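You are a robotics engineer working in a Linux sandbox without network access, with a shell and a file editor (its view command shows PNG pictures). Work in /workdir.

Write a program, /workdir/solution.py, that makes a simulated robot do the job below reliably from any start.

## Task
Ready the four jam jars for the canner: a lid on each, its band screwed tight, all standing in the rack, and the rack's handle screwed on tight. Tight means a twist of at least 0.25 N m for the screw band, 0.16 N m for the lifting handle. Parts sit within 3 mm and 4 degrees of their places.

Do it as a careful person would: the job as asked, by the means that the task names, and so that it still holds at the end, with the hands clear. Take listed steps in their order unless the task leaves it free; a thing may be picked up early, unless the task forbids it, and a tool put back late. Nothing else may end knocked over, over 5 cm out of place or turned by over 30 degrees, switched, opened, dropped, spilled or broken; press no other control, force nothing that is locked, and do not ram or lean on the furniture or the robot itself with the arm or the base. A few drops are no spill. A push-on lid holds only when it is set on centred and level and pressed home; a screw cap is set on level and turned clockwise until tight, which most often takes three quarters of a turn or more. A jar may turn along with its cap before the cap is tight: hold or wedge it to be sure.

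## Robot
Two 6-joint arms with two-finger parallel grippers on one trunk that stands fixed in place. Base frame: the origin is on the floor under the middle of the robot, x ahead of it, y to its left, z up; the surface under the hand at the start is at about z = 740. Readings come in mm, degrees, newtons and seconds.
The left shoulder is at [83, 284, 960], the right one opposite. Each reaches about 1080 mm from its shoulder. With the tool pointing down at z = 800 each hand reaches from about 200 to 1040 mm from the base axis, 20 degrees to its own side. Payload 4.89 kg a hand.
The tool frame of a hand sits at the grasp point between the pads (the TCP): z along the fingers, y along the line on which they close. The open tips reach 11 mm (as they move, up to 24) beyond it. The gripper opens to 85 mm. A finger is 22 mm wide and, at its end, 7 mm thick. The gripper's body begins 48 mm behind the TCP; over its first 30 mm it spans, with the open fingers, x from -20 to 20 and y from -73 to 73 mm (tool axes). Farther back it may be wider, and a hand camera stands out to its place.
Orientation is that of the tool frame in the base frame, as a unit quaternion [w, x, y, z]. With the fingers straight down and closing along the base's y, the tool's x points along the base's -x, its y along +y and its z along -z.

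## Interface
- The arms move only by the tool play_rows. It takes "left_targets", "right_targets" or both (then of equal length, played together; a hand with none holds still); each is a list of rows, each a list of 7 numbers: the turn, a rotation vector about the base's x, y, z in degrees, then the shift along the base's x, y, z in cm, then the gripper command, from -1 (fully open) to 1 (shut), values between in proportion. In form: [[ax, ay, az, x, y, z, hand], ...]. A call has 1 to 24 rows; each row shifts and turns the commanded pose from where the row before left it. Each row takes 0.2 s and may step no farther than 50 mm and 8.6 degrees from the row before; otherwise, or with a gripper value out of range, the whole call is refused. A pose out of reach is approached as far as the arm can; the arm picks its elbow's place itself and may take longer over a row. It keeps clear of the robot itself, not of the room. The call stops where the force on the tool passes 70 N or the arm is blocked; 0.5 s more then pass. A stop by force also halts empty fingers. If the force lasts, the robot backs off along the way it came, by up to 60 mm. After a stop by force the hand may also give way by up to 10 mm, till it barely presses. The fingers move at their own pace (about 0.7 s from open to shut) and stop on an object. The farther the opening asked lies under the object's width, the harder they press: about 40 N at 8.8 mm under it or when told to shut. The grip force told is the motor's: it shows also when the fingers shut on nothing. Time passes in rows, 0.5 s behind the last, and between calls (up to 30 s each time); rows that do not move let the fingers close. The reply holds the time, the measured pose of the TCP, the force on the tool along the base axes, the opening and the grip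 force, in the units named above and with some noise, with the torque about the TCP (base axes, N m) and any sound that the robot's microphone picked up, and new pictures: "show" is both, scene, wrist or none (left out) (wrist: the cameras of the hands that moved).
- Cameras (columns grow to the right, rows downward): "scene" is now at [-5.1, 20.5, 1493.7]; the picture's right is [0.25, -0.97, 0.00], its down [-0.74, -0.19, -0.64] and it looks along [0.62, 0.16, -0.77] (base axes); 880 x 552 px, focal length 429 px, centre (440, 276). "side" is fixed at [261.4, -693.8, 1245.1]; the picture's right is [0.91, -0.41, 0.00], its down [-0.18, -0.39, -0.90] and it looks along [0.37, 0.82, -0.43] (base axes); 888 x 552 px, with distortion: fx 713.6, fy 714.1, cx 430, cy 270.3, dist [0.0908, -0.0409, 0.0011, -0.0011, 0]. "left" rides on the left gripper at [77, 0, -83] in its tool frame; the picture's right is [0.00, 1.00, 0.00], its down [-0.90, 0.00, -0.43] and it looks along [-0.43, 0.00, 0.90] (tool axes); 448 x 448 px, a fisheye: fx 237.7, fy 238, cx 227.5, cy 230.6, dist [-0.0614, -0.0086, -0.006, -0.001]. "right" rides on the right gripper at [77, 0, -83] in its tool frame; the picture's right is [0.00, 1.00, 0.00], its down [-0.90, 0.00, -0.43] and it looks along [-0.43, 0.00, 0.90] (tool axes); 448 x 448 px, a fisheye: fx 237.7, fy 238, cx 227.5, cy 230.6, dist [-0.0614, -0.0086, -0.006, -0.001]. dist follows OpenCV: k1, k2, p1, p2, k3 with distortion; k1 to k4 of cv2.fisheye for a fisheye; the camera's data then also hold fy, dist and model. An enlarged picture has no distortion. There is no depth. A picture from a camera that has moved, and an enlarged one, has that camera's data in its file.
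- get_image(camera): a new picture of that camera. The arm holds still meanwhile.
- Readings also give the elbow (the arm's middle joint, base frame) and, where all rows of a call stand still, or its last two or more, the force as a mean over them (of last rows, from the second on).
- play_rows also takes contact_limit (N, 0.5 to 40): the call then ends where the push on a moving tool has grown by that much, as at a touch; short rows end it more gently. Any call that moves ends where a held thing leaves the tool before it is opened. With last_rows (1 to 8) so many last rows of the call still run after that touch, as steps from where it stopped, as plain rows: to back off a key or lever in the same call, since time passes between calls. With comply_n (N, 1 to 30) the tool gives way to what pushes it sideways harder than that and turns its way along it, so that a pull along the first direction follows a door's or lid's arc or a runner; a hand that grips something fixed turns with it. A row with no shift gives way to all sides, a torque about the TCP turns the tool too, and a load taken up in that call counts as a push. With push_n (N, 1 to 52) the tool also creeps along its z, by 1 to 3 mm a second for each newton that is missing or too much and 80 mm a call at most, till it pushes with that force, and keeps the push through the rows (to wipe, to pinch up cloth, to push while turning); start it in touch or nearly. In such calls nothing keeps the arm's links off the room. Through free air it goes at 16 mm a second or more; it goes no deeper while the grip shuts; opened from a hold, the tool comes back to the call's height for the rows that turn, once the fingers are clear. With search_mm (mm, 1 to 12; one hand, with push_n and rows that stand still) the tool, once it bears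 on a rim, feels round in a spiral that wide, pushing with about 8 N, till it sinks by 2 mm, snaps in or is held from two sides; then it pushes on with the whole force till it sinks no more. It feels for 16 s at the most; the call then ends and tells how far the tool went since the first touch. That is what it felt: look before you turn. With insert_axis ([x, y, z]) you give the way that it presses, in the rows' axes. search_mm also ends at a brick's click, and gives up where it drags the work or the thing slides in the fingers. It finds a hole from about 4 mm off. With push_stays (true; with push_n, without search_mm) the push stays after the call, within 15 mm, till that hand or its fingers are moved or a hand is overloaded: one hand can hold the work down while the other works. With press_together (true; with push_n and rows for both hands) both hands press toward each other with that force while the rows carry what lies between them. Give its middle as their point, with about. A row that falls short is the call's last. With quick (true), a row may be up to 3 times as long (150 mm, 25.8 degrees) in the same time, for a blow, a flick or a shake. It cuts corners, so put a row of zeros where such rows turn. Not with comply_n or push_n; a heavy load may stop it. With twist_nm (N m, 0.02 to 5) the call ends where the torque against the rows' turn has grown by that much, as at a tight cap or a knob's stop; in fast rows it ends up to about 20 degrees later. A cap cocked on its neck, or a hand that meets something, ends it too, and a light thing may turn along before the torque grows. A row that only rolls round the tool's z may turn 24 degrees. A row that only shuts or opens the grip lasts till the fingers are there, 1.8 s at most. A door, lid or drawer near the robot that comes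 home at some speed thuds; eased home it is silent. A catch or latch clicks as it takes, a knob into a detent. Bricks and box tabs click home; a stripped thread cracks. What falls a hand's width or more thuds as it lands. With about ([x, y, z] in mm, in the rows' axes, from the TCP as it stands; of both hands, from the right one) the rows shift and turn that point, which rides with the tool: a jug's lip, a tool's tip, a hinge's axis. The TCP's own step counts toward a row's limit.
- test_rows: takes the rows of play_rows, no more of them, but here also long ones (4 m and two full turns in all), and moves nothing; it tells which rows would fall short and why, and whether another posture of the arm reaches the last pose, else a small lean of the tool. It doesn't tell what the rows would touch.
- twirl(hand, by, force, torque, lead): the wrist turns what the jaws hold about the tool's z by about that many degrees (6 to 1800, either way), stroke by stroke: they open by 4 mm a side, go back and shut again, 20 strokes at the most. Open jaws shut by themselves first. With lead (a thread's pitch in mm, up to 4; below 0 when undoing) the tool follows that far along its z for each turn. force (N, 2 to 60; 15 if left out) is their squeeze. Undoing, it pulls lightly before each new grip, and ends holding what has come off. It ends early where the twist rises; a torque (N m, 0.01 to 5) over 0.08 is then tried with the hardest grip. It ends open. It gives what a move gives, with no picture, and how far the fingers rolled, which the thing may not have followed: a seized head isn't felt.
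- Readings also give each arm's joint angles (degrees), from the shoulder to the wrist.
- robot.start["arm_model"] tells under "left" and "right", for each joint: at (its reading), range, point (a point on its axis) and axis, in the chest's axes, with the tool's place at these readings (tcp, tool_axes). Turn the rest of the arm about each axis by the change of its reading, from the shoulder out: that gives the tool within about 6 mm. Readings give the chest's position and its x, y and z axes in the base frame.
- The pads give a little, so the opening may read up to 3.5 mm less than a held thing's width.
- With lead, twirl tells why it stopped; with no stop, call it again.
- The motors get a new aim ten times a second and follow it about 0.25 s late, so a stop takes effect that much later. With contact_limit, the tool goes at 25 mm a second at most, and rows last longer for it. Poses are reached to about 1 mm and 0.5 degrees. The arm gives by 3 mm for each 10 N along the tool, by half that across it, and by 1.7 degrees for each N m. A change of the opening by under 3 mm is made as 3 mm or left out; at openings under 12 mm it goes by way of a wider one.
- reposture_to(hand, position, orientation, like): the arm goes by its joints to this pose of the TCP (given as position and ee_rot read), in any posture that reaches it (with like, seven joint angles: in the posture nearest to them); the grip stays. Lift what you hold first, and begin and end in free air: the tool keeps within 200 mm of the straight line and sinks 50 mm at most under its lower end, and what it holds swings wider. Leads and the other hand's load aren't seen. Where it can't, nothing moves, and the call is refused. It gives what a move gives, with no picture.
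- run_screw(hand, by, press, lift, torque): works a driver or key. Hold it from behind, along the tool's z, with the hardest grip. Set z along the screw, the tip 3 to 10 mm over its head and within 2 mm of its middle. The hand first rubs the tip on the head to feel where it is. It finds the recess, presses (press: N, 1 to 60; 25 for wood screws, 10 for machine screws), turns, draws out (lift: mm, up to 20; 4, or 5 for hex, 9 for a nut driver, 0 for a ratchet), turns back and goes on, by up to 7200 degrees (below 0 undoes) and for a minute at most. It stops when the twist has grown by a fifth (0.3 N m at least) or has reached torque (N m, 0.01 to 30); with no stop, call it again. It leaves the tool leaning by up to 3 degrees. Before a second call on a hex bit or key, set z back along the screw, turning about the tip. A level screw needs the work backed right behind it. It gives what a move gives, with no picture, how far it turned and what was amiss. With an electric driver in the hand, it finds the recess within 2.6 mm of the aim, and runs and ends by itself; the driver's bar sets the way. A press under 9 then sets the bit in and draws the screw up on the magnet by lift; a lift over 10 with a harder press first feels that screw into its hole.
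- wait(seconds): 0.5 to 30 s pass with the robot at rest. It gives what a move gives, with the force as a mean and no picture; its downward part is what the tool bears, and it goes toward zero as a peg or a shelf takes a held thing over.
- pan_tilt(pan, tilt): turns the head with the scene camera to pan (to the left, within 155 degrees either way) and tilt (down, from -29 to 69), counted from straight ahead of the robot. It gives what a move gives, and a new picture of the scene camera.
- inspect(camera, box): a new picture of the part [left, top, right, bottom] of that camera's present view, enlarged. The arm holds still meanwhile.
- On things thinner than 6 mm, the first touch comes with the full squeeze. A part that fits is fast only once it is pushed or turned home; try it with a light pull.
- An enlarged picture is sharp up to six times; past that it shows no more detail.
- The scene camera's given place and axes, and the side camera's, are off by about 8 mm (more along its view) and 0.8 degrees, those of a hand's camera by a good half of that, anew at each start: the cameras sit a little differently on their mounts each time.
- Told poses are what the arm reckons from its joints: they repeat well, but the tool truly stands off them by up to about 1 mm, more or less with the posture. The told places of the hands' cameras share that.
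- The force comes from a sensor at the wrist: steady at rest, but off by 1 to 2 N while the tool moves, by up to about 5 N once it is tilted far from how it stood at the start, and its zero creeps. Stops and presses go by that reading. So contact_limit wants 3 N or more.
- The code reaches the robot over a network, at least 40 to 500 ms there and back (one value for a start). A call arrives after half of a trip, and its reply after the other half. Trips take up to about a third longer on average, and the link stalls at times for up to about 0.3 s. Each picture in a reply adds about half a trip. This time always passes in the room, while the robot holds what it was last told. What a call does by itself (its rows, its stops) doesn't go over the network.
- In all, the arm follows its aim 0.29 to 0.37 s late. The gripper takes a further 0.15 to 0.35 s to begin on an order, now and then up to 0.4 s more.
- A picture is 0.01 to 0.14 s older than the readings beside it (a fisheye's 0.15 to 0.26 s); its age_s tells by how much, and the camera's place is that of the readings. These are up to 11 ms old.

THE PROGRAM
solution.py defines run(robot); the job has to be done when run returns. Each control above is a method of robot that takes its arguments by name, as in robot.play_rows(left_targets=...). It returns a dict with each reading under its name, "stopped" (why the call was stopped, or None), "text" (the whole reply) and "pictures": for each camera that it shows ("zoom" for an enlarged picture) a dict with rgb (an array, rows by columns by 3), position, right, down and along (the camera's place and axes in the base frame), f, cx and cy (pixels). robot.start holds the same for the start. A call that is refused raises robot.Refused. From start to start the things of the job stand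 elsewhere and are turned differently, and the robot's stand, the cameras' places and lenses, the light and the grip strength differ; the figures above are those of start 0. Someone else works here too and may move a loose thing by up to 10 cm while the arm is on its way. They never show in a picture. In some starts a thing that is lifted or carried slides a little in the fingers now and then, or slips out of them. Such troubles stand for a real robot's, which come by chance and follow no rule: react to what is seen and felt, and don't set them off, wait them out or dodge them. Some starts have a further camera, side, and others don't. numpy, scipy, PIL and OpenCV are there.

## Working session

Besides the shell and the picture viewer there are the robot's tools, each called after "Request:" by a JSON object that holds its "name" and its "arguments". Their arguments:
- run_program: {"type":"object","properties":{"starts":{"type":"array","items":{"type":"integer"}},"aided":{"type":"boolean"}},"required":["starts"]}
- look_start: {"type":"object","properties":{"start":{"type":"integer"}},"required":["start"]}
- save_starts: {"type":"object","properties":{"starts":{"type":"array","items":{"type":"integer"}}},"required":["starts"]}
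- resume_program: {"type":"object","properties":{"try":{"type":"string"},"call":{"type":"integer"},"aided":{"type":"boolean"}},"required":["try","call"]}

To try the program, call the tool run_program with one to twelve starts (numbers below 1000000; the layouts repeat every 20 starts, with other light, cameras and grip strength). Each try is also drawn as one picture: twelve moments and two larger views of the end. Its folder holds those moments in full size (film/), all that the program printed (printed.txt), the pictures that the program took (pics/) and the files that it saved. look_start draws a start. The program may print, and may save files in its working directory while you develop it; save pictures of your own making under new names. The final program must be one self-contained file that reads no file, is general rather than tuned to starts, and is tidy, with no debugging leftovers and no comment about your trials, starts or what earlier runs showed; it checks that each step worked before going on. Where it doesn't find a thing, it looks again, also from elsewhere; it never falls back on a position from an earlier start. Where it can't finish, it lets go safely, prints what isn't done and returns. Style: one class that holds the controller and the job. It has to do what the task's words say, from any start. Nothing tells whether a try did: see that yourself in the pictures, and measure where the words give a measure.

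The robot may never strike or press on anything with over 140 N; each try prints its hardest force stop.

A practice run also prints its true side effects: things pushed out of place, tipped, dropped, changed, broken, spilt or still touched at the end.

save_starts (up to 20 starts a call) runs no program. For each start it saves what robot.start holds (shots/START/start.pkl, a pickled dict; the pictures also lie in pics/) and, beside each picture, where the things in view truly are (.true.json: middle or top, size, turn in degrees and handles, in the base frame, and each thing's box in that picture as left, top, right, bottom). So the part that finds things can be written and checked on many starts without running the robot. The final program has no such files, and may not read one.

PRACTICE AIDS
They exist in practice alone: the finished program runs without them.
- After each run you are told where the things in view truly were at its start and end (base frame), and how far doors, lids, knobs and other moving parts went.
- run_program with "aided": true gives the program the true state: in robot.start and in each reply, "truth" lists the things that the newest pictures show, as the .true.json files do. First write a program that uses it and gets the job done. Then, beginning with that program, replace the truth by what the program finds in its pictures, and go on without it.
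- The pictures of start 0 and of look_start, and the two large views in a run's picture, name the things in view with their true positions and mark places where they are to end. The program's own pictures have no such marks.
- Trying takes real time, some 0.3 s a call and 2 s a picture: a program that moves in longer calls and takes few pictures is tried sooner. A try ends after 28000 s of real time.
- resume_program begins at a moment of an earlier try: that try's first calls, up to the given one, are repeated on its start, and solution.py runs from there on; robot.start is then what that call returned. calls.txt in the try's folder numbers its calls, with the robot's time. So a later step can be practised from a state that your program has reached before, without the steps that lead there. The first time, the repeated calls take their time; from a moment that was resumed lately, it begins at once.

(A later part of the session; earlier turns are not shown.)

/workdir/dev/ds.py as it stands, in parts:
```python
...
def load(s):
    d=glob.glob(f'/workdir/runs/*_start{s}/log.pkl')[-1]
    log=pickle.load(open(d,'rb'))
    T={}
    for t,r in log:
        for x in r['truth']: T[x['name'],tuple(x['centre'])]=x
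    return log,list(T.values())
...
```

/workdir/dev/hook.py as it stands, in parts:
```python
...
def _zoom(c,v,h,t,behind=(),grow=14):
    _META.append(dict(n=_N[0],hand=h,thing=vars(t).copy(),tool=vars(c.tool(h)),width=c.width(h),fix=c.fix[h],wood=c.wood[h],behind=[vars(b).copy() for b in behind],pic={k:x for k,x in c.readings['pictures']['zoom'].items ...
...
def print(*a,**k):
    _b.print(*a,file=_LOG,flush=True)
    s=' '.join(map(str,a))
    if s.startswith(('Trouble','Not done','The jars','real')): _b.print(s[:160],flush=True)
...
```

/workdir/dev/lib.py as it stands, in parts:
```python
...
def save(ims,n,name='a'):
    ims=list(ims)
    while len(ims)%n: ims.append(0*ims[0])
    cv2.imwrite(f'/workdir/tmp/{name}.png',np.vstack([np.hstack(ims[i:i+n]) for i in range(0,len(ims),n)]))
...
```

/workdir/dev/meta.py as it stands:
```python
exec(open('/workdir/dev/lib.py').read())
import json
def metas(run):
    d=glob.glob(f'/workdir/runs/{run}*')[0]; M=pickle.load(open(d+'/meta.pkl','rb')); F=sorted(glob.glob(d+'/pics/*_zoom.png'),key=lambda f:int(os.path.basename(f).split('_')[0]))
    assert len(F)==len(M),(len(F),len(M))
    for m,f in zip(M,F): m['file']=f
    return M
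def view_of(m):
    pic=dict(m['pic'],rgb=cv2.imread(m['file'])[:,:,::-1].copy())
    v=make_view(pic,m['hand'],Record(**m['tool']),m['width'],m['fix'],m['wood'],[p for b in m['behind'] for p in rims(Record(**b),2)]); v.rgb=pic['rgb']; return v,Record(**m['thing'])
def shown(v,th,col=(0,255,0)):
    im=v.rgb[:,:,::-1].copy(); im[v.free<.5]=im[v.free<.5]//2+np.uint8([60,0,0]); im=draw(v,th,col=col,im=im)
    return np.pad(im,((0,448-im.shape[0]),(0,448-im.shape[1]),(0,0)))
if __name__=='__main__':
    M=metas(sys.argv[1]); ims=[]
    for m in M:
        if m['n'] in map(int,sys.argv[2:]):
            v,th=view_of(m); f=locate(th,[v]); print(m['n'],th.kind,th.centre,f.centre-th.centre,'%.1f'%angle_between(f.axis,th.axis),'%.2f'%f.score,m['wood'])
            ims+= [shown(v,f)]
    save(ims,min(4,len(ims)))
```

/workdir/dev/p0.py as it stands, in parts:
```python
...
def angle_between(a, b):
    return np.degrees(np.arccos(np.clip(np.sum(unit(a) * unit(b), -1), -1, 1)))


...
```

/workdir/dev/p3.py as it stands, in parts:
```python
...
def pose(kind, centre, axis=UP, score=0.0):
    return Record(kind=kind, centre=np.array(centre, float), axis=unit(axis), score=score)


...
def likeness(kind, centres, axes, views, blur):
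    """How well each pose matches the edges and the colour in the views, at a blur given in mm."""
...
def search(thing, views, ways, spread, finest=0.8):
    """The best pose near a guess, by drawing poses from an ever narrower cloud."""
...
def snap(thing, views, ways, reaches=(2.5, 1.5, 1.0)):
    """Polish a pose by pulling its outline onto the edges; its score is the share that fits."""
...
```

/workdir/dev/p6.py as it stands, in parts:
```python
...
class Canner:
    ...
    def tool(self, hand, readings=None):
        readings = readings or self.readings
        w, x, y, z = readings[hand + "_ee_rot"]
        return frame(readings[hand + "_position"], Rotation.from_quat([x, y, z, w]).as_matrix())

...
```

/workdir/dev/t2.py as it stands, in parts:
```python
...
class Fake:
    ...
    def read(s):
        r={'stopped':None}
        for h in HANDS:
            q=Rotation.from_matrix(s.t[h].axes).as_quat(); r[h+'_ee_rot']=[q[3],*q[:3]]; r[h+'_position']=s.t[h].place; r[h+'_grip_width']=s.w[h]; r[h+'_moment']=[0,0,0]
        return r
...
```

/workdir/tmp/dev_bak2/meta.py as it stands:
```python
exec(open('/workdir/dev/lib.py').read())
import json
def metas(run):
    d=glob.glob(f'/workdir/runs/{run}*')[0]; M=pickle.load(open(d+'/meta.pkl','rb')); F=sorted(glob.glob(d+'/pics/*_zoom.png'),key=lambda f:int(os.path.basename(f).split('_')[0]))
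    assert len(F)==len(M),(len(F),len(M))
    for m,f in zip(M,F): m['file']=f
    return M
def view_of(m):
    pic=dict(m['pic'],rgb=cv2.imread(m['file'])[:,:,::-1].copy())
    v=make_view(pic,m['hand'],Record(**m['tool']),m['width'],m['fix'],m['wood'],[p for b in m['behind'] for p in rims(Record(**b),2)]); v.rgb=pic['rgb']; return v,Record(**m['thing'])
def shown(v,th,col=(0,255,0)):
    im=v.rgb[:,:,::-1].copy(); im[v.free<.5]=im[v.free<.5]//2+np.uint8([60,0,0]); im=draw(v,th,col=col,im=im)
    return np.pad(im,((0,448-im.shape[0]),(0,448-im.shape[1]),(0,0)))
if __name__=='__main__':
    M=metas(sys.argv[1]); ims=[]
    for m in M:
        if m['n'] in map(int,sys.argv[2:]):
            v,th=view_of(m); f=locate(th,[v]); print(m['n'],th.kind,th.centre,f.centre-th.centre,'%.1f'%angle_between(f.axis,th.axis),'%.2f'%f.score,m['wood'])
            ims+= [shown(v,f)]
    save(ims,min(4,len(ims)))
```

View /workdir/tmp/a.png

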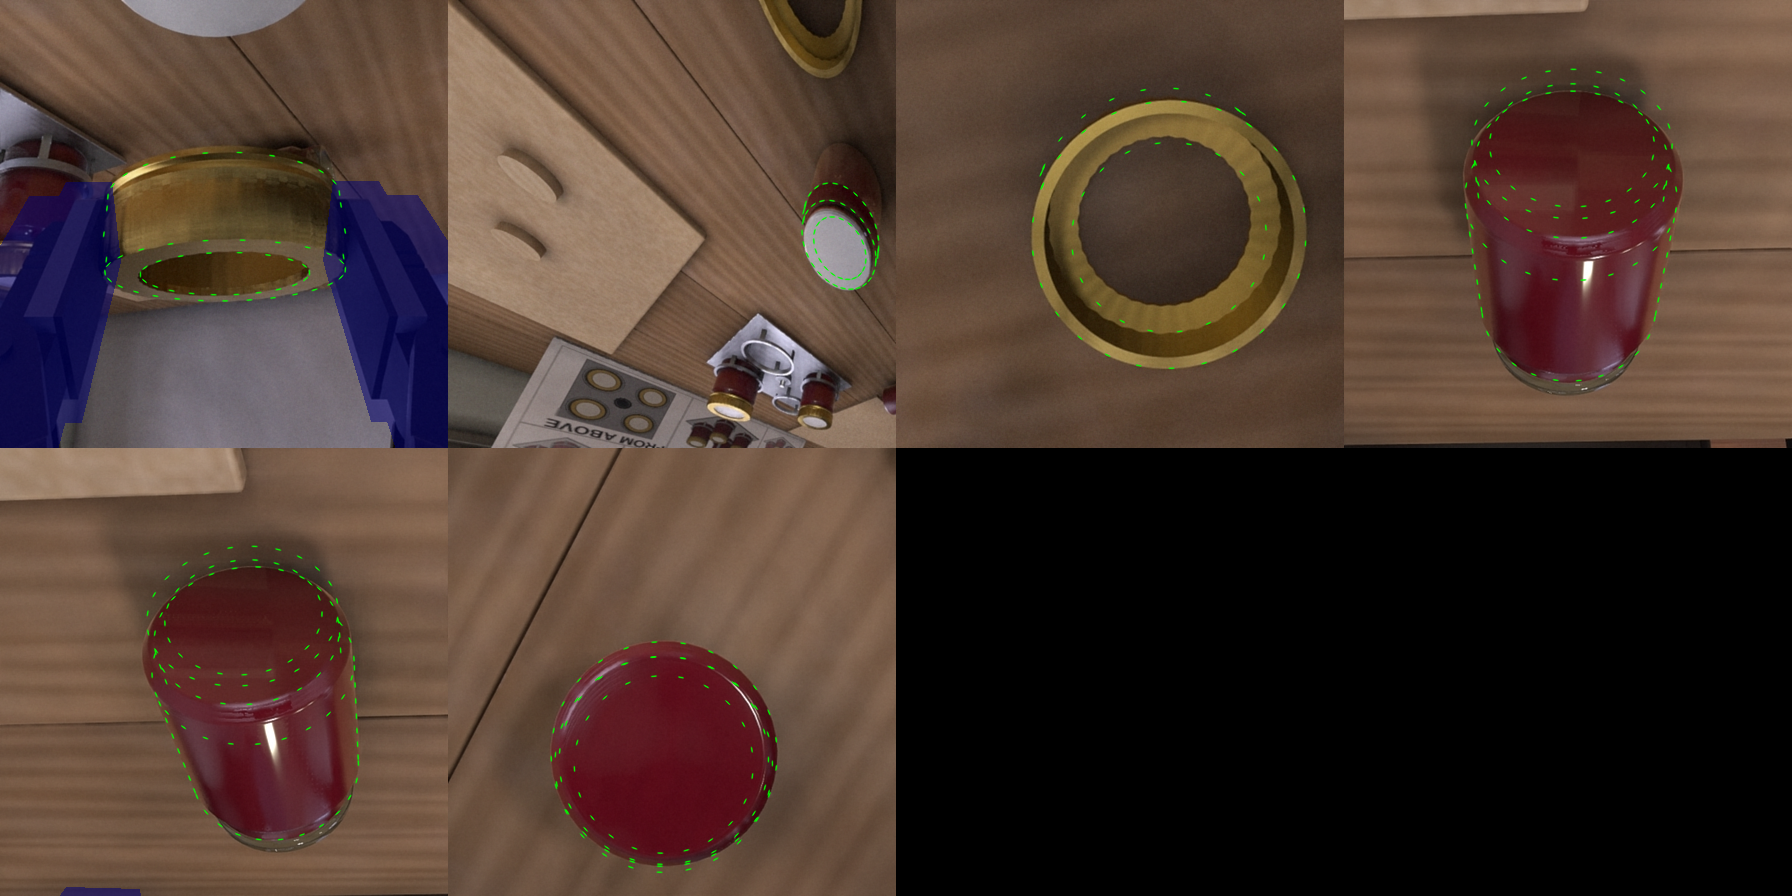

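```bash
cd /workdir && python3 - <<'E'
import re,glob,numpy as np
for f in sorted(glob.glob('runs/018_*/log.txt')):
    ref=None
    for l in open(f):
        if '  ref ' in l: ref=l.strip()
        if '  load ' in l:
            m=re.search(r'TRUE\[(.*?)\]',l); t=np.array(m.group(1).split(),float) if m else np.zeros(3)
            m=re.search(r'TRUE\[(.*?)\]',ref); t0=np.array(m.group(1).split(),float) if m else np.zeros(3)
            if 'USED' in l or np.linalg.norm(t-t0)>1.8: print(f[14:17],l.strip()[:110],'|',ref[ref.index('ref'):][:80])
E
grep -h "  load " runs/018_*/log.txt | wc -l
```

```text
201 321 #174   load r closed slide [ 0.3 -0.  -2.4] 1.4deg s1.27/1.43 USED  TRUE[ 0.9 -0.3 -0. ]/t0 | ref [ 0.8 -0.8  1.1] 1.8deg s1.27  TRUE[ 1.7 -0.4  0. ]/t0
201 1139 #623   load r handle slide [-1.7  2.2 -2.2] 0.7deg s0.67/0.58 USED  TRUE[-2.6  1.6 -1.1]/t1 | ref [0.1 0.6 0.2] 0.1deg s0.67  TRUE[-1.8  0.2 -0.5]/t0
205 1256 #551   load r handle slide [-1.7  0.  -0.7] 1.8deg s0.36/0.54 USED  TRUE[0.  0.5 0.1]/t0 | ref [ 2.8 -1.3  1.4] 4.0deg s0.36  TRUE[-0.8 -0.9 -0.6]/t87
206 209 #110   load r band slide [-3.8  0.6 12.9] 12.2deg s1.05/0.97 USED  TRUE[ 0.5 -0.4  1.1]/t0 | ref [ 0.  -1.6 -0. ] 0.3deg s1.05  TRUE[ 0.4 -0.1  0.6]/t15
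206 243 #136   load r band slide [-4.   0.7 12.8] 11.9deg s1.15/0.93 USED  TRUE[-0.7  0.2  0.8]/t1 | ref [-0.1 -1.2 -0.4] 0.7deg s1.15  TRUE[-0.1 -0.3  0.7]/t30
206 273 #158   load r band slide [-3.9 -0.1 12.5] 12.9deg s1.14/0.99 USED  TRUE[-0.5 -0.2  0.3]/t0 | ref [-0.5 -1.  -0.8] 0.5deg s1.14  TRUE[-0.3 -0.4 -0.5]/t29
206 512 #298   load l band slide [-0.2  0.4 11.8] 15.5deg s1.06/0.93 USED  TRUE[ 1.6 -0.4 -0.7]/t1 | ref [-0.   0.4 -1.5] 0.0deg s1.06  TRUE[ 2.   0.3 -0.9]/t0
206 546 #324   load l band slide [-3.5 -0.1 11.2] 5.9deg s1.16/0.94 USED  TRUE[ 1.  -0.3  0.2]/t1 | ref [-0.4  0.8  0. ] 1.0deg s1.16  TRUE[ 0.8 -0.5  0.2]/t27
206 654 #384   load l closed slide [ 0.7  0.3 -3.2] 0.7deg s1.27/1.30 USED  TRUE[-0.7  0.2 -0.7]/t0 | ref [-0.1 -0.3  1.2] 1.4deg s1.27  TRUE[-0.4 -0.7 -0. ]/t0
207 1475 #653   load r handle slide [ 2.6 -1.7 -3.9] 0.2deg s0.68/0.61   TRUE[ 0.2 -0.4 -2.9]/t0 | ref [-0.3 -0.1  0.5] 0.0deg s0.68  TRUE[ 1.7  0.  -0.5]/t0
211 848 #421   load l band slide [-13.8   0.8   4.8] 14.2deg s0.55/0.64 USED  TRUE[0.3 0.1 0.1]/t2 | ref [-2.9  0.4  5.9] 2.0deg s0.55  TRUE[ 1.6  0.  -0.4]/t16
211 1054 #504   load r band slide [ 2.  -0.4  0. ] 0.1deg s1.16/1.10 USED  TRUE[ 0.8 -0.3 -0.8]/t0 | ref [-0.2 -1.2 -1.5] 0.1deg s1.16  TRUE[ 1.6  0.  -1.5]/t0
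217 415 #189   load r closed slide [-0.3  0.  -2.8] 0.8deg s1.32/1.37 USED  TRUE[-0.5 -0.7  0.2]/t0 | ref [ 0.7 -1.5  1.5] 1.3deg s1.32  TRUE[-0.1 -0.2  0. ]/t0
217 852 #396   load r lid slide [-1.9 -0.2 -0.4] 0.1deg s0.84/0.86 USED  TRUE[-0.7  0.4  0.2]/t1 | ref [-0.5  1.   1.7] 3.7deg s0.84  TRUE[-0.6  0.7  0. ]/t1
217 1253 #575   load r band slide [2.  0.2 0. ] 0.4deg s1.19/1.14 USED  TRUE[ 1.4 -0.6 -0.1]/t0 | ref [ 0.6 -1.5 -1.3] 0.2deg s1.19  TRUE[ 0.5 -0.3 -0.5]/t0
217 1465 #681   load r handle slide [-0.4 -0.2  7. ] 0.7deg s0.57/0.72 USED  TRUE[-1.6 -1.1  6.8]/t0 | ref [ 0.1 -0.4  0. ] 0.2deg s0.57  TRUE[-0.8  0.3 -0.5]/t0
217 1505 #690   load r handle slide [-3.5  2.   0.4] 1.0deg s0.72/0.62 USED  TRUE[-2.1  1.1  0.6]/t1 | ref [ 0.1 -0.4  0. ] 0.2deg s0.57  TRUE[-0.8  0.3 -0.5]/t0
183
```

```bash
cd /workdir && grep -v "    turn" runs/018_start206/log.txt | sed -n '17,75p' | cut -c1-170; cat > dev/m4.py <<'E'
exec(open('/workdir/dev/meta.py').read().split("if __name__")[0])
ims=[]
for a in sys.argv[1:]:
    run,ns=a.split(':'); M=metas(run)
    for m in M:
        if m['n'] in map(int,ns.split(',')):
            v,th=view_of(m); ims.append(shown(v,th)); print(run,m['n'],likeness(th.kind,th.centre[None],th.axis[None],[v],0.5))
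save(ims,min(4,len(ims)))
E
python3 dev/m4.py 018_start206:106,110,294,298 018_start211:417,421 018_start217:677,681
```

```text
     handle[ 928.4 -221.5  804.5] t1 s0.80
  98 #57 TO_STATION 
 125 #59   look l jar[761.3 410.3 790. ] t0 s1.40 d [-0.8  1.1  1.4] n1  ERR[ 0.3  0.3 -0. ]/t0
 136 #65   grip l w 55.5 tilt 0 off [ 0.7  0.3 -0.4] F [-0.3, -0.3, 0.5]
 136 #66   ref [-0.1  0.1  0. ] 0.4deg s0.49  TRUE[-1.3 -0.3 -0. ]/t0
 148 #71   lower l jar 0.1 F [0.1, -0.2, -1.8] touch
 152 #75   look l jar[519.2  -1.6 781. ] t0 s1.19 d [-0.8  0.4 -0. ] n1  ERR[ 0.2  0.4 -0. ]/t0
 152 #75 PUT_ON lid
 158 #77   look l lid[782.   15.3 766. ] t0 s1.39 d [ 0.4  1.3 -1.4] n1  ERR[-0.   0.3 -0. ]/t0
 169 #84   grip l w 48.5 tilt 0 off [-0.7  0.1 -0.3] F [-0.3, -0.1, 0.5]
 169 #85   ref [-0.6  0.5  1.2] 3.6deg s0.96  TRUE[-0.2  0.  -0. ]/t0
 174 #88   look l jar[519.4  -1.8 781. ] t0 s1.53 d [ 0.2 -0.2  0. ] n1  ERR[ 0.4  0.2 -0. ]/t0
 174 #89   load l lid slide [ 0.1 -0.4  0.4] 0.1deg s0.96/1.00   TRUE[-0.2 -0.3  0.6]/t1
 180 #93   lower l lid 0.1 F [-0.3, -0.2, 0.7] touch
 184 #97   look l lid[519.8  -1.3 822.6] t0 s1.47 d [0.4 0.5 0.6] n1  ERR[0.8 0.7 0.6]/t0
 184 #97 PUT_ON band
 198 #102   look r band[703.3  -8.1 756.7] t14 s1.61 d [ 2.2 -0.1  0.1] n2  ERR[ 0.3 -1.1  0.7]/t15
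 205 #105   grip r w 56.5 tilt 14 off [0.2 0.2 0. ] F [-0.3, 0.2, -0.1]
 205 #106   ref [ 0.  -1.6 -0. ] 0.3deg s1.05  TRUE[ 0.4 -0.1  0.6]/t15
 209 #109   look r lidded[519.7  -3.3 781. ] t0 s1.45 d [ 0.2 -1.5  0. ] n1  ERR[ 0.7 -1.3 -0. ]/t0
 209 #110   load r band slide [-3.8  0.6 12.9] 12.2deg s1.05/0.97 USED  TRUE[ 0.5 -0.4  1.1]/t0
 216 #114   lower r band -2.0 F [0.1, 0.2, 0.1] NO TOUCH
 222 #120   look r band[511.8  -5.  827.5] t29 s1.57 d [-7.8 -1.6  1.5] n3  ERR[ 0.8 -1.   0.5]/t29
 222 #120 PUT_ON band
 228 #124   look r band[511.6  -5.  827.5] t29 s1.55 d [-0.3  0.  -0. ] n2  ERR[ 0.6 -1.   0.5]/t29
 239 #131   grip r w 56.8 tilt 29 off [-0.2 -0.   0.5] F [-0.2, 0.0, -0.4]
 239 #132   ref [-0.1 -1.2 -0.4] 0.7deg s1.15  TRUE[-0.1 -0.3  0.7]/t30
 243 #135   look r lidded[519.6  -4.1 781. ] t0 s1.39 d [-0.1 -0.8  0. ] n1  ERR[ 0.6 -2.1 -0. ]/t0
 243 #136   load r band slide [-4.   0.7 12.8] 11.9deg s1.15/0.93 USED  TRUE[-0.7  0.2  0.8]/t1
 248 #138   lower r band -2.3 F [-0.4, -0.3, -0.2] NO TOUCH
 254 #144   look r band[512.1  -6.4 827.2] t29 s1.58 d [-7.4 -2.3  1.2] n3  ERR[ 0.1 -1.4 -0.8]/t30
 254 #144 PUT_ON band
 260 #148   look r band[512.1  -6.2 827.4] t30 s1.59 d [-0.   0.2  0.2] n2  ERR[ 0.1 -1.2 -0.6]/t30
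 269 #153   grip r w 56.8 tilt 30 off [0.6 0.6 0.3] F [-0.2, -0.1, -0.4]
 269 #154   ref [-0.5 -1.  -0.8] 0.5deg s1.14  TRUE[-0.3 -0.4 -0.5]/t29
 273 #157   look r lidded[519.5  -4.  781. ] t0 s1.41 d [-0.1  0.1  0. ] n1  ERR[ 0.5 -2.  -0. ]/t0
 273 #158   load r band slide [-3.9 -0.1 12.5] 12.9deg s1.14/0.99 USED  TRUE[-0.5 -0.2  0.3]/t0
 280 #162   lower r band -1.8 F [0.3, -0.4, -0.3] NO TOUCH
 286 #168   look r band[513.8  -7.1 827.8] t26 s1.60 d [-5.7 -3.1  1.8] n2  ERR[-0.2 -1.1  0.8]/t27
 286 #168 PUT_ON band
 292 #172   look r band[513.6  -6.9 827.8] t26 s1.53 d [-0.2  0.2 -0. ] n2  ERR[-0.4 -0.9  0.8]/t27
 303 #179   grip r w 56.5 tilt 26 off [ 0.1 -0.1 -0.2] F [-0.7, 0.4, -0.1]
 303 #180   ref [-2.1 -1.  -1.1] 0.6deg s1.12  TRUE[-2.   0.2 -0.4]/t26
 307 #183   look r lidded[519.4  -4.1 781. ] t0 s1.39 d [-0.1 -0.1  0. ] n1  ERR[ 0.4 -2.1 -0. ]/t0
 307 #184   load r band slide [ 0.3 -0.1  0.5] 0.1deg s1.12/1.04   TRUE[-1.7  0.2 -0.7]/t1
 313 #187   lower r band -0.2 F [-0.4, -0.1, 0.7] touch
 317 #191   look r band[520.8  -3.9 825.5] t0 s1.65 d [ 1.4  0.2 -0.5] n1  ERR[ 0.8 -0.9 -0.5]/t0
 317 #191 TIGHTEN 
 323 #193   look r banded[520.9  -5.9 781. ] t0 s1.32 d [ 1.5 -1.8  0. ] n1  ERR[ 0.9 -2.9 -0. ]/t0
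 332 #198   grip r w 55.5 tilt 81 off [-0.  -0.3 -0.4] F [1.6, -3.6, 2.2]
 337 #200   look l band[518.2  -3.3 825. ] t0 s1.66 d [-2.7  2.6 -1. ] n1  ERR[-0.8  0.7 -1. ]/t0
 344 #205   grip l w 56.8 tilt 0 off [ 0.   0.1 -0.2] F [-0.9, -0.6, -0.2]
 380 #220   look l band[519.   -4.1 820. ] t0 s1.69 d [ 0.8 -0.8 -0. ] n1  ERR[-0.  -0.1 -0. ]/t0
 384 #222 TO_RACK 
 390 #225   look l closed[518.6  -4.1 781. ] t0 s1.64 d [-0.4 -0.   0. ] n1  ERR[-0.4 -0.1 -0. ]/t0
 399 #230   grip l w 56.5 tilt 0 off [ 0.2 -0.  -0.4] F [-0.4, 0.3, 0.7]
 399 #231   ref [ 0.7 -0.2 -0.8] 0.9deg s1.28  TRUE[0.3 0.3 0. ]/t0
 404 #234   look l rack[812.4 248.6 740. ] t0 s1.68 d [0.5 0.7 0. ] n1  ERR[ 0.4 -0.4  0. ]/t0
 404 #235   load l closed slide [ 0.1  0.3 -0.8] 0.3deg s1.28/1.39   TRUE[-0.1 -0.1 -0.4]/t0Traceback (most recent call last):
  File "/workdir/dev/m4.py", line 4, in <module>
    run,ns=a.split(':'); M=metas(run)
                           ~~~~~^^^^^
  File "<string>", line 4, in metas
FileNotFoundError: [Errno 2] No such file or directory: '/workdir/runs/018_start206/meta.pkl'
```

View /workdir/tmp/a.png

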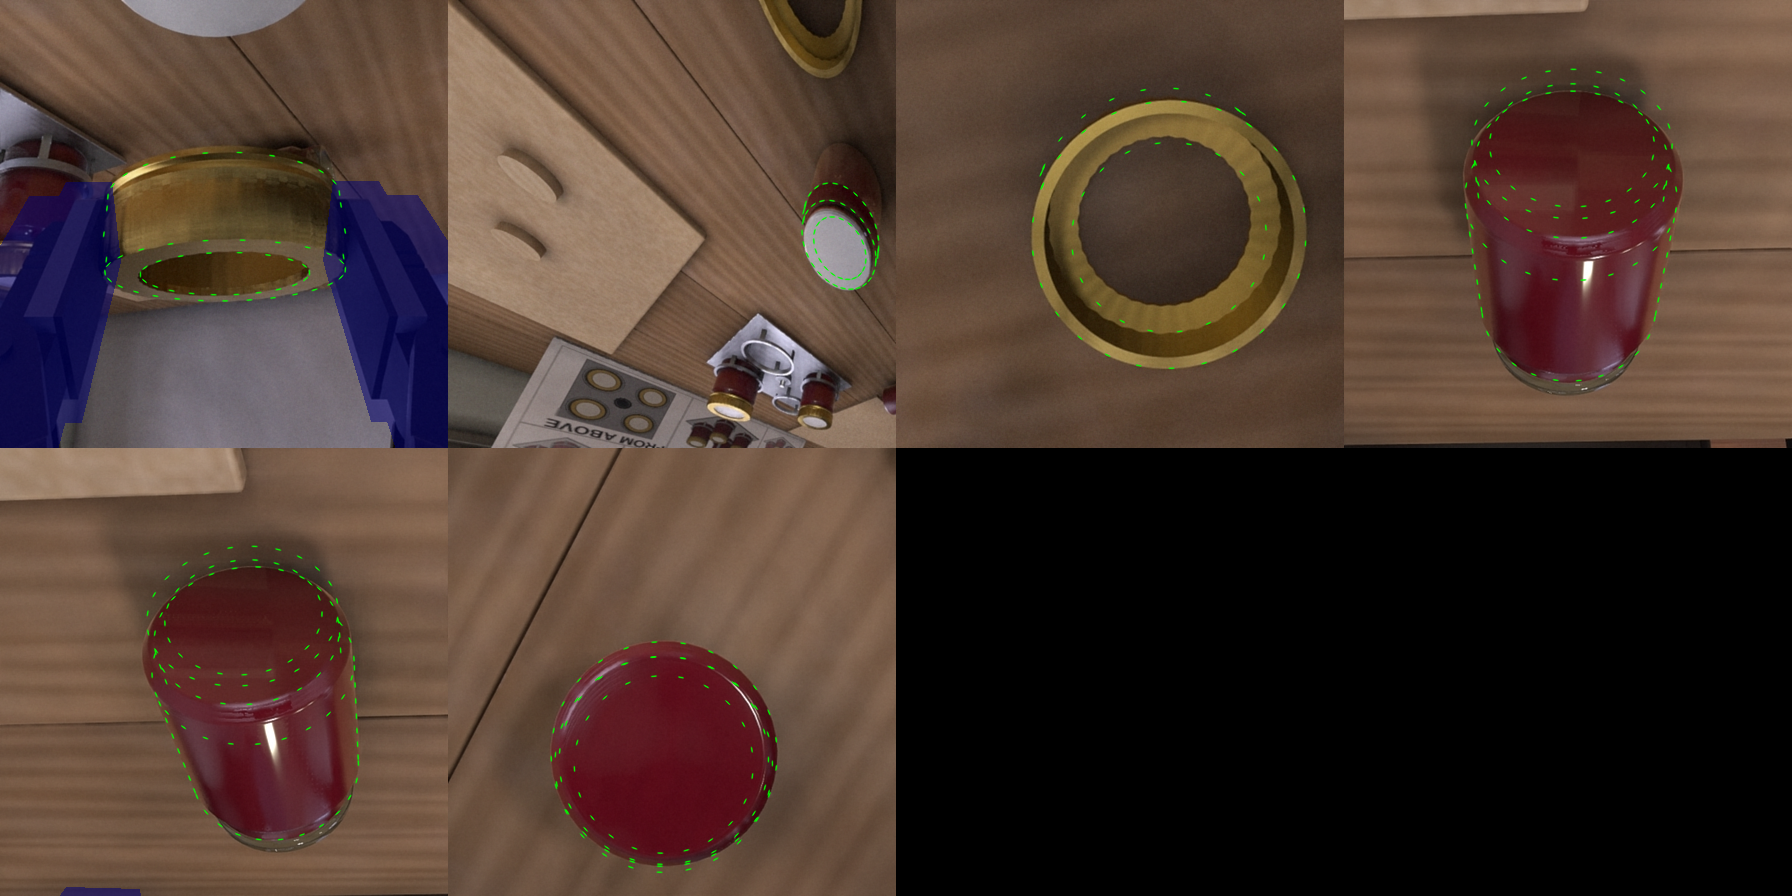

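```bash
cd /workdir && ls runs/018_start206/ runs/018_start206/pics | head -30; cat > dev/raw.py <<'E'
import sys,glob,os,cv2,numpy as np
ims=[]
for a in sys.argv[1:]:
    run,ns=a.split(':'); d=glob.glob(f'/workdir/runs/{run}*')[0]
    calls=[int(l.split()[0]) for l in open(d+'/calls.txt') if l.strip().endswith('inspect')]
    F=sorted(glob.glob(d+'/pics/*_zoom.png'),key=lambda f:int(os.path.basename(f).split('_')[0]))
    for n in map(int,ns.split(',')):
        im=cv2.imread(F[calls.index(n)]); ims.append(np.pad(im,((0,448-im.shape[0]),(0,448-im.shape[1]),(0,0))))
n=min(4,len(ims))
while len(ims)%n: ims.append(0*ims[0])
cv2.imwrite('/workdir/tmp/a.png',np.vstack([np.hstack(ims[i:i+n]) for i in range(0,len(ims),n)]))
E
python3 dev/raw.py 018_start206:106,110,180,184 018_start211:417,421 018_start217:677,681
```

```text
runs/018_start206/:
calls.txt
film
film.png
log.txt
pics
printed.txt
solution.py

runs/018_start206/pics:
000_left.json
000_left.png
000_right.json
000_right.png
000_scene.json
000_scene.png
000_side.json
000_side.png
004_left.json
004_left.png
006_left.json
006_left.png
009_left.json
009_left.png
011_left.json
011_left.png
014_left.json
014_left.png
016_left.json
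016_left.png
```

View /workdir/tmp/a.png

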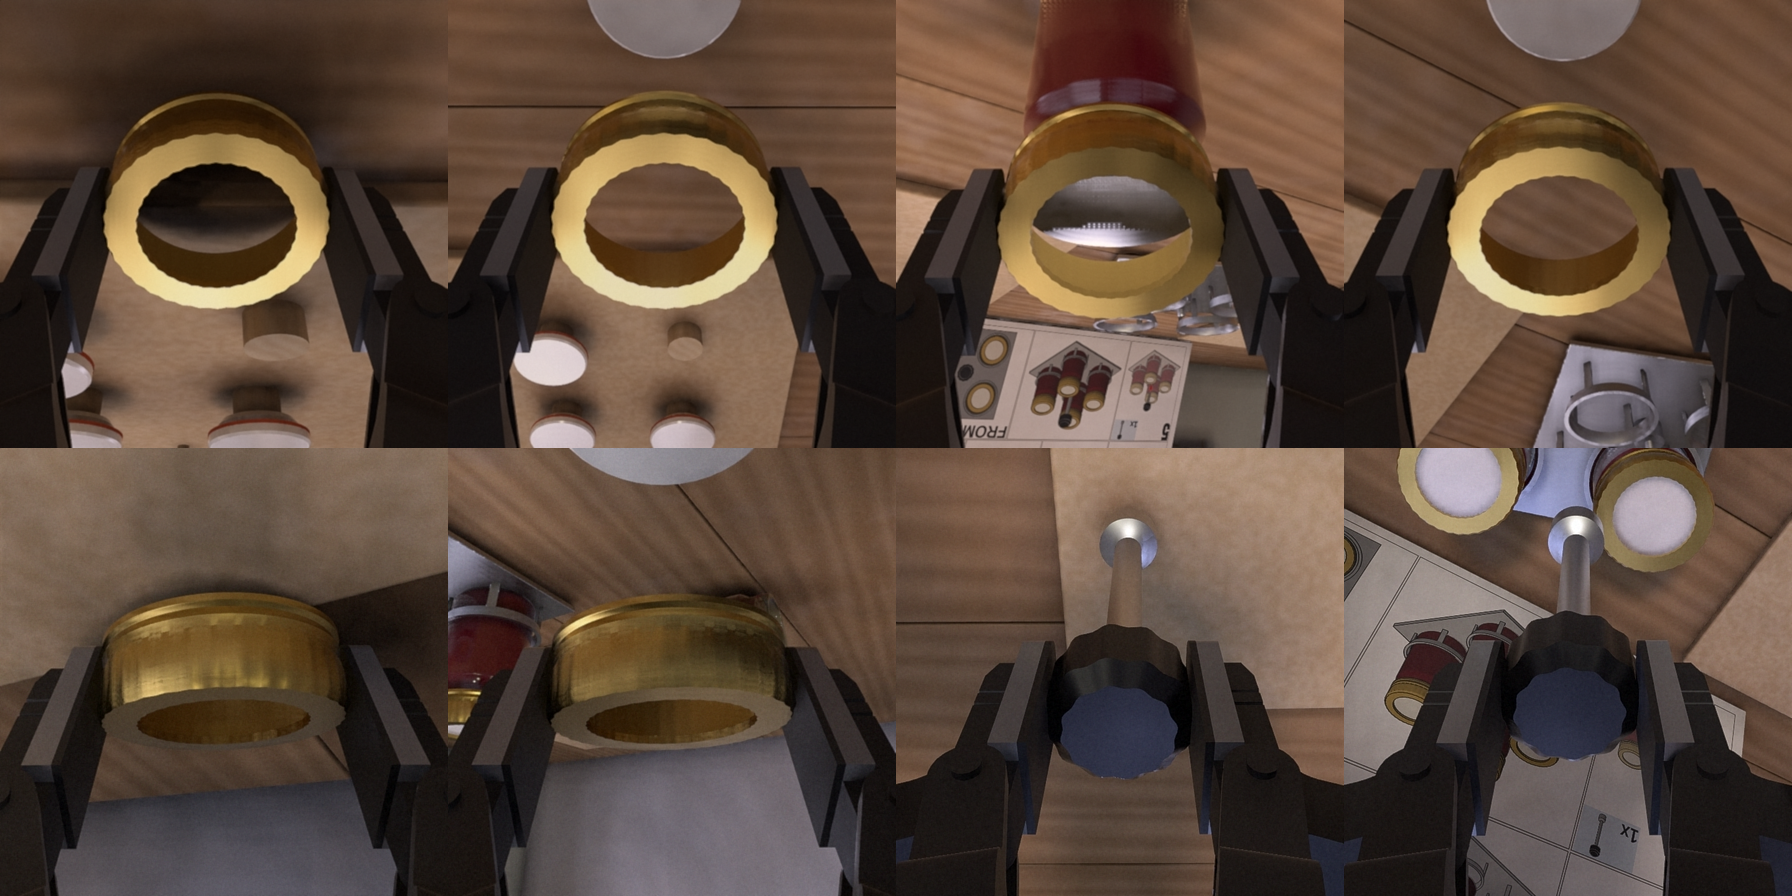

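```bash
cd /workdir; cat > dev/c20.py <<'E'
exec(open('/workdir/dev/meta.py').read().split("if __name__")[0])
import re
HEIGHT=dict(jar=8,lid=3,band=2,closed=37,handle=52,lidded=8)
def fit(view,tool,kind,centre,axis,spreads):
    e=pose(kind,tool.place+tool.axes@centre,tool.axes@axis); x,y,z=tool.axes.T
    swing=y*(0.6 if kind=='handle' else 1.5); pivot=HEIGHT[kind]*e.axis
    ways=np.array([[*x,0,0,0],[*y*.4,0,0,0],[*z,0,0,0],[*np.cross(pivot,np.radians(swing)),*swing]])
    s0=likeness(kind,e.centre[None],e.axis[None],[view],0.5)[0]
    found=max((search(e,[view],ways,s,0.5) for s in spreads),key=lambda f:f.score)
    f=snap(found,[view],ways,(1.5,1.0,0.7))
    s1=likeness(kind,f.centre[None],f.axis[None],[view],0.5)[0]
    r=pose(kind,(f.centre-tool.place)@tool.axes,f.axis@tool.axes,s1); r.s0=s0; r.share=f.score
    return r
rows=[]
for run in sys.argv[1:]:
    M={m['n']:m for m in metas(run)}
    for l in open(glob.glob(f'/workdir/runs/{run}*')[0]+'/log.txt'):
        m=re.match(r'\s*\d+ #(\d+)\s+(ref|load) ',l)
        if not m: continue
        n=int(m.group(1)); t=re.search(r'TRUE\[(.*?)\]',l); t=np.array(t.group(1).split(),float) if t else np.zeros(3)
        v,th=view_of(M[n]); tool=Record(**M[n]['tool'])
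        if m.group(2)=='ref':
            ref=fit(v,tool,th.kind,(th.centre-tool.place)@tool.axes,th.axis@tool.axes,[1.5]); t0=t; d0=ref.centre-(th.centre-tool.place)@tool.axes
        else:
            a=fit(v,tool,th.kind,ref.centre,ref.axis,[1.0]); b=fit(v,tool,th.kind,ref.centre,ref.axis,[4])
            print(run[-3:],n,'%-6s'%th.kind,'ref %.2f'%ref.score,'same %.2f'%a.s0,'near %.2f'%a.score,(a.centre-ref.centre).round(1),'%.1f'%angle_between(a.axis,ref.axis),'far %.2f'%b.score,(b.centre-ref.centre).round(1),'%.1f'%angle_between(b.axis,ref.axis),'true',(t-t0).round(1),flush=True)
E
(python3 dev/c20.py 018_start200 018_start201 018_start203 018_start205 > tmp/c20a.txt &  python3 dev/c20.py 018_start207 018_start211 018_start217 018_start218 > tmp/c20b.txt; wait); cat tmp/c20a.txt tmp/c20b.txt | awk '{ if ($7<0.8*$5 || $3=="handle") print }' ; cat tmp/c20?.txt | wc -l
```

```text
200 331 closed ref 1.32 same 0.98 near 1.19 [-0.7 -0.2  0.2] 0.3 far 1.19 [-0.7 -0.2  0.2] 0.3 true [-0.7  0.5  0.4]
200 559 band   ref 1.28 same 0.78 near 1.27 [0.8 0.2 0.3] 0.1 far 1.27 [0.8 0.2 0.3] 0.1 true [0.  0.4 0.4]
200 644 handle ref 0.55 same 0.42 near 0.56 [-1.5 -0.6  0.7] 0.1 far 0.56 [-1.5 -0.6  0.7] 0.1 true [ 0.4  0.2 -0.2]
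201 91 lid    ref 0.85 same 0.60 near 0.93 [ 1.3  0.6 -0. ] 0.2 far 0.93 [ 1.3  0.6 -0. ] 0.2 true [-0.1  0.2 -0.3]
201 114 band   ref 1.16 same 0.89 near 1.10 [-0.2 -0.6  0.6] 0.7 far 1.10 [-0.1 -0.6  0.6] 0.6 true [0.2 0.  1. ]
201 237 band   ref 1.09 same 0.82 near 1.12 [ 0.9  0.8 -0.5] 0.3 far 1.12 [ 0.9  0.8 -0.5] 0.3 true [ 0.1  0.6 -0.8]
201 359 band   ref 1.11 same 0.58 near 1.13 [-0.1  1.8 -0.4] 0.2 far 1.13 [-0.1  1.8 -0.4] 0.2 true [-0.7 -0.5  0.7]
201 560 handle ref 0.59 same 0.48 near 0.49 [ 0.2  0.  -1. ] 0.3 far 0.49 [ 0.1  0.  -0.9] 0.3 true [-0.1  0.   0.7]
201 568 handle ref 0.59 same 0.30 near 0.65 [-0.2  1.8 -0.6] 0.8 far 0.65 [-0.2  1.8 -0.6] 0.8 true [-1.1 -0.3 -0.9]
201 614 handle ref 0.64 same 0.63 near 0.65 [-0.7 -0.   0. ] 0.2 far 0.65 [-0.7 -0.   0.1] 0.2 true [0.1 0.1 0.6]
201 623 handle ref 0.64 same 0.11 near 0.54 [-1.7  2.2 -2.1] 0.7 far 0.54 [-1.8  2.2 -2.1] 0.7 true [-0.8  1.4 -0.6]
201 672 handle ref 0.49 same 0.38 near 0.51 [ 0.4 -0.5  0.5] 0.0 far 0.51 [ 0.4 -0.5  0.5] 0.0 true [ 0.1 -0.1  0.2]
203 112 band   ref 1.12 same 0.60 near 1.03 [ 1.   0.9 -0.1] 0.1 far 1.03 [ 1.   0.9 -0.2] 0.1 true [-0.6  0.5  0.6]
203 556 handle ref 0.64 same 0.61 near 0.60 [ 0.2  0.3 -0.1] 0.1 far 0.60 [ 0.2  0.3 -0.1] 0.2 true [ 0.6 -0.7  0.5]
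205 114 band   ref 1.06 same 0.78 near 1.12 [ 0.8  0.7 -0.2] 0.3 far 1.12 [ 0.8  0.7 -0.2] 0.3 true [-0.2  0.4  0.6]
205 235 band   ref 1.14 same 0.89 near 1.13 [ 0.6  0.2 -0.1] 0.2 far 1.13 [ 0.6  0.2 -0.1] 0.2 true [ 0.2 -0.1  0.1]
205 337 lid    ref 0.73 same 0.55 near 0.70 [ 0.8 -0.1  0.3] 0.3 far 0.69 [ 0.8 -0.1  0.3] 0.3 true [ 0.7 -0.8  0.5]
205 359 band   ref 1.12 same 0.77 near 1.10 [ 0.8 -0.2 -0.2] 0.3 far 1.10 [ 0.8 -0.2 -0.2] 0.3 true [0.2 0.2 0.3]
205 475 band   ref 1.17 same 0.93 near 1.06 [ 0.5 -0.4 -0.4] 0.1 far 1.05 [ 0.4 -0.4 -0.4] 0.1 true [-0.3 -0.5  0.2]
205 551 handle ref 0.32 same 0.39 near 0.49 [0.5 0.  2.2] 2.1 far 0.49 [0.5 0.  2.1] 2.0 true [0.8 1.4 0.7]
205 569 handle ref 0.60 same 0.47 near 0.59 [0.8 0.4 0.1] 0.0 far 0.59 [ 0.9  0.4 -0.1] 0.1 true [ 1.  -0.2  0. ]
205 578 handle ref 0.60 same 0.33 near 0.66 [ 0.8  1.3 -0.8] 0.5 far 0.66 [ 0.8  1.3 -0.7] 0.5 true [ 0.4 -0.4 -0.4]
205 624 handle ref 0.68 same 0.63 near 0.68 [-0.4  0.4  0.3] 0.1 far 0.68 [-0.4  0.4  0.3] 0.1 true [-0.6  0.6 -0.2]
205 633 handle ref 0.68 same 0.37 near 0.61 [-0.8  0.9 -0.6] 0.7 far 0.61 [-0.8  0.9 -0.5] 0.7 true [-1.1  0.9 -0.3]
205 678 handle ref 0.71 same 0.51 near 0.63 [0.2 0.4 0.3] 0.2 far 0.63 [0.2 0.4 0.3] 0.2 true [ 0.2  0.3 -0.1]
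207 88 handle ref 0.20 same 0.33 near 0.44 [1.8 0.  1.6] 2.0 far 0.44 [1.7 0.  1.6] 2.0 true [-0.7  1.   0.1]
207 188 band   ref 1.13 same 0.63 near 1.08 [-0.4  0.6 -0.9] 0.4 far 1.07 [-0.8  0.6 -0.5] 0.1 true [ 0.6  0.7 -1.1]
207 424 band   ref 1.12 same 0.89 near 1.14 [-0.4 -0.1 -0.4] 0.1 far 1.14 [-0.4 -0.1 -0.4] 0.1 true [-0.1 -0.7  0.7]
207 628 closed ref 1.22 same 0.94 near 1.33 [ 0.2 -0.   0.7] 0.1 far 1.33 [ 0.2 -0.   0.7] 0.1 true [-0.3 -0.1  0.4]
207 645 handle ref 0.66 same 0.53 near 0.55 [-0.3  0.1  0.8] 0.2 far 0.55 [-0.4  0.1  0.8] 0.2 true [-0.5 -0.3  0.2]
207 653 handle ref 0.66 same 0.19 near 0.61 [ 2.6 -1.7 -4. ] 0.2 far 0.61 [ 2.6 -1.7 -3.9] 0.2 true [-1.5 -0.4 -2.4]
207 700 handle ref 0.71 same 0.55 near 0.63 [-0.2  0.3 -0.3] 0.3 far 0.63 [-0.3  0.3 -0.3] 0.3 true [ 0.5 -0.1  1. ]
211 289 band   ref 0.89 same 0.54 near 0.79 [-0.3 -1.3 -0.6] 0.9 far 0.79 [-0.3 -1.3 -0.6] 0.9 true [-0.9 -0.7 -0.4]
211 396 lid    ref 0.84 same 0.61 near 0.84 [ 0.6 -0.4 -2.3] 4.1 far 0.82 [-0.4 -0.5 -0.2] 0.1 true [-0.6 -0.2 -0.3]
211 504 band   ref 1.13 same 0.27 near 1.10 [ 2.  -0.4  0. ] 0.1 far 1.10 [ 1.8 -0.4  0.2] 0.0 true [-0.8 -0.3  0.7]
217 129 band   ref 1.15 same 0.69 near 1.13 [-0.4  1.1 -0.3] 0.4 far 1.13 [-0.4  1.1 -0.3] 0.4 true [-0.6 -0.6  0.5]
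217 189 closed ref 1.29 same 1.00 near 1.31 [-1. -0.  0.] 0.1 far 1.31 [-0.9 -0.   0. ] 0.1 true [-0.4 -0.5  0.2]
217 396 lid    ref 0.79 same 0.10 near 0.83 [-1.9 -0.1 -0.5] 0.2 far 0.83 [-2.  -0.2 -0.4] 0.1 true [-0.1 -0.3  0.2]
217 575 band   ref 1.16 same 0.28 near 1.14 [ 2.1  0.2 -0.1] 0.4 far 1.14 [ 2.1  0.2 -0.1] 0.5 true [ 0.9 -0.3  0.4]
217 681 handle ref 0.56 same 0.37 near 0.71 [-0.1 -0.2  6.2] 0.9 far 0.71 [-0.4 -0.1  7. ] 0.8 true [-0.8 -1.4  7.3]
217 690 handle ref 0.56 same 0.14 near 0.58 [-3.9  1.8  7.2] 1.7 far 0.59 [-4.   1.8  7.5] 1.7 true [-1.3  0.8  1.1]
217 737 handle ref 0.66 same 0.44 near 0.46 [-0.5 -0.5  0.6] 0.1 far 0.46 [-0.4 -0.5  0.6] 0.1 true [-0.5 -0.4  0.5]
218 242 lid    ref 0.72 same 0.47 near 0.83 [-0.5 -0.3 -0.5] 0.3 far 0.83 [-0.6 -0.3 -0.4] 0.2 true [-1.1  0.  -0.6]
218 264 band   ref 1.17 same 0.87 near 1.14 [ 0.  -0.8 -0.6] 0.2 far 1.14 [ 0.  -0.8 -0.6] 0.2 true [ 0.1 -0.8 -0.6]
218 367 lid    ref 0.83 same 0.55 near 0.81 [ 1.6 -0.5 -0.3] 0.5 far 0.81 [ 1.5 -0.5 -0.2] 0.4 true [-0.3  0.1  0. ]
218 385 band   ref 1.14 same 0.68 near 1.12 [ 1.4 -0.1 -0.3] 0.3 far 1.12 [ 1.3 -0.1 -0.3] 0.3 true [0.3 0.2 0.1]
218 583 handle ref 0.55 same 0.48 near 0.52 [-0.  -0.   0.5] 0.2 far 0.52 [-0.1 -0.   0.5] 0.2 true [0.2 0.3 0.8]
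167
```

```bash
cd /workdir && python3 - <<'E'
import pickle,numpy as np
np.set_printoptions(precision=2,suppress=True,linewidth=200)
for run,ns in (('211',(500,504)),('217',(392,396,571,575,677,681,690)),('201',(355,359,619,610,614,623)),('218',(363,367))):
    M=pickle.load(open(f'runs/018_start{run}/meta.pkl','rb'))
    D=np.array([(np.array(m['pic']['position'])-m['tool']['place'])@m['tool']['axes'] for m in M]); print(run,np.median(D,0),D.std(0),np.abs(D-np.median(D,0)).max(0))
    for m,d in zip(M,D):
        if m['n'] in ns: print('  ',m['n'],m['thing']['kind'],d-np.median(D,0),m['pic'].get('age_s'),m['width'])
print(M[5]['pic'])
E
```

```text
211 [ 77.3   -0.16 -82.91] [0.61 0.52 0.27] [2.2  1.97 1.68]
   500 band [-2.03 -1.04  0.1 ] 0.207 55.9
   504 band [-0.28 -1.38  0.75] 0.207 55.9
217 [ 77.06   0.2  -82.8 ] [0.73 0.82 0.22] [1.63 2.54 0.62]
   392 lid [0.98 0.67 0.16] 0.215 48.5
   396 lid [-1.12  0.79  0.07] 0.184 48.5
   571 band [-0.96 -1.37  0.  ] 0.184 56.1
   575 band [ 0.71 -1.3   0.56] 0.213 56.1
   677 handle [ 0.68 -1.18  0.35] 0.216 31.7
   681 handle [ 1.63 -0.67 -0.1 ] 0.188 31.4
   690 handle [-1.43  0.47  0.19] 0.207 31.4
201 [ 77.1   -0.28 -82.79] [0.81 1.   0.28] [1.9  2.01 1.78]
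   355 band [1.05 0.05 0.06] 0.186 56.8
   359 band [ 0.98  1.61 -0.01] 0.181 56.8
   610 handle [ 1.04  1.47 -0.04] 0.192 31.9
   614 handle [0.55 1.7  0.13] 0.196 31.9
   623 handle [-0.48  2.01  0.21] 0.179 31.6
218 [ 76.95  -0.06 -82.82] [0.58 0.7  0.22] [1.62 1.33 0.52]
   363 lid [-1.06 -0.43  0.04] 0.185 48.0
   367 lid [-0.12 -1.18  0.05] 0.196 48.0
{'position': array([ 596.1, -273.7,  988.2]), 'right': array([-0.79, -0.61, -0.  ]), 'down': array([-0.55,  0.71,  0.43]), 'along': array([-0.26,  0.34, -0.9 ]), 'f': 920.5, 'cx': 230.1, 'cy': 332.4, 'age_s': 0.171}
```

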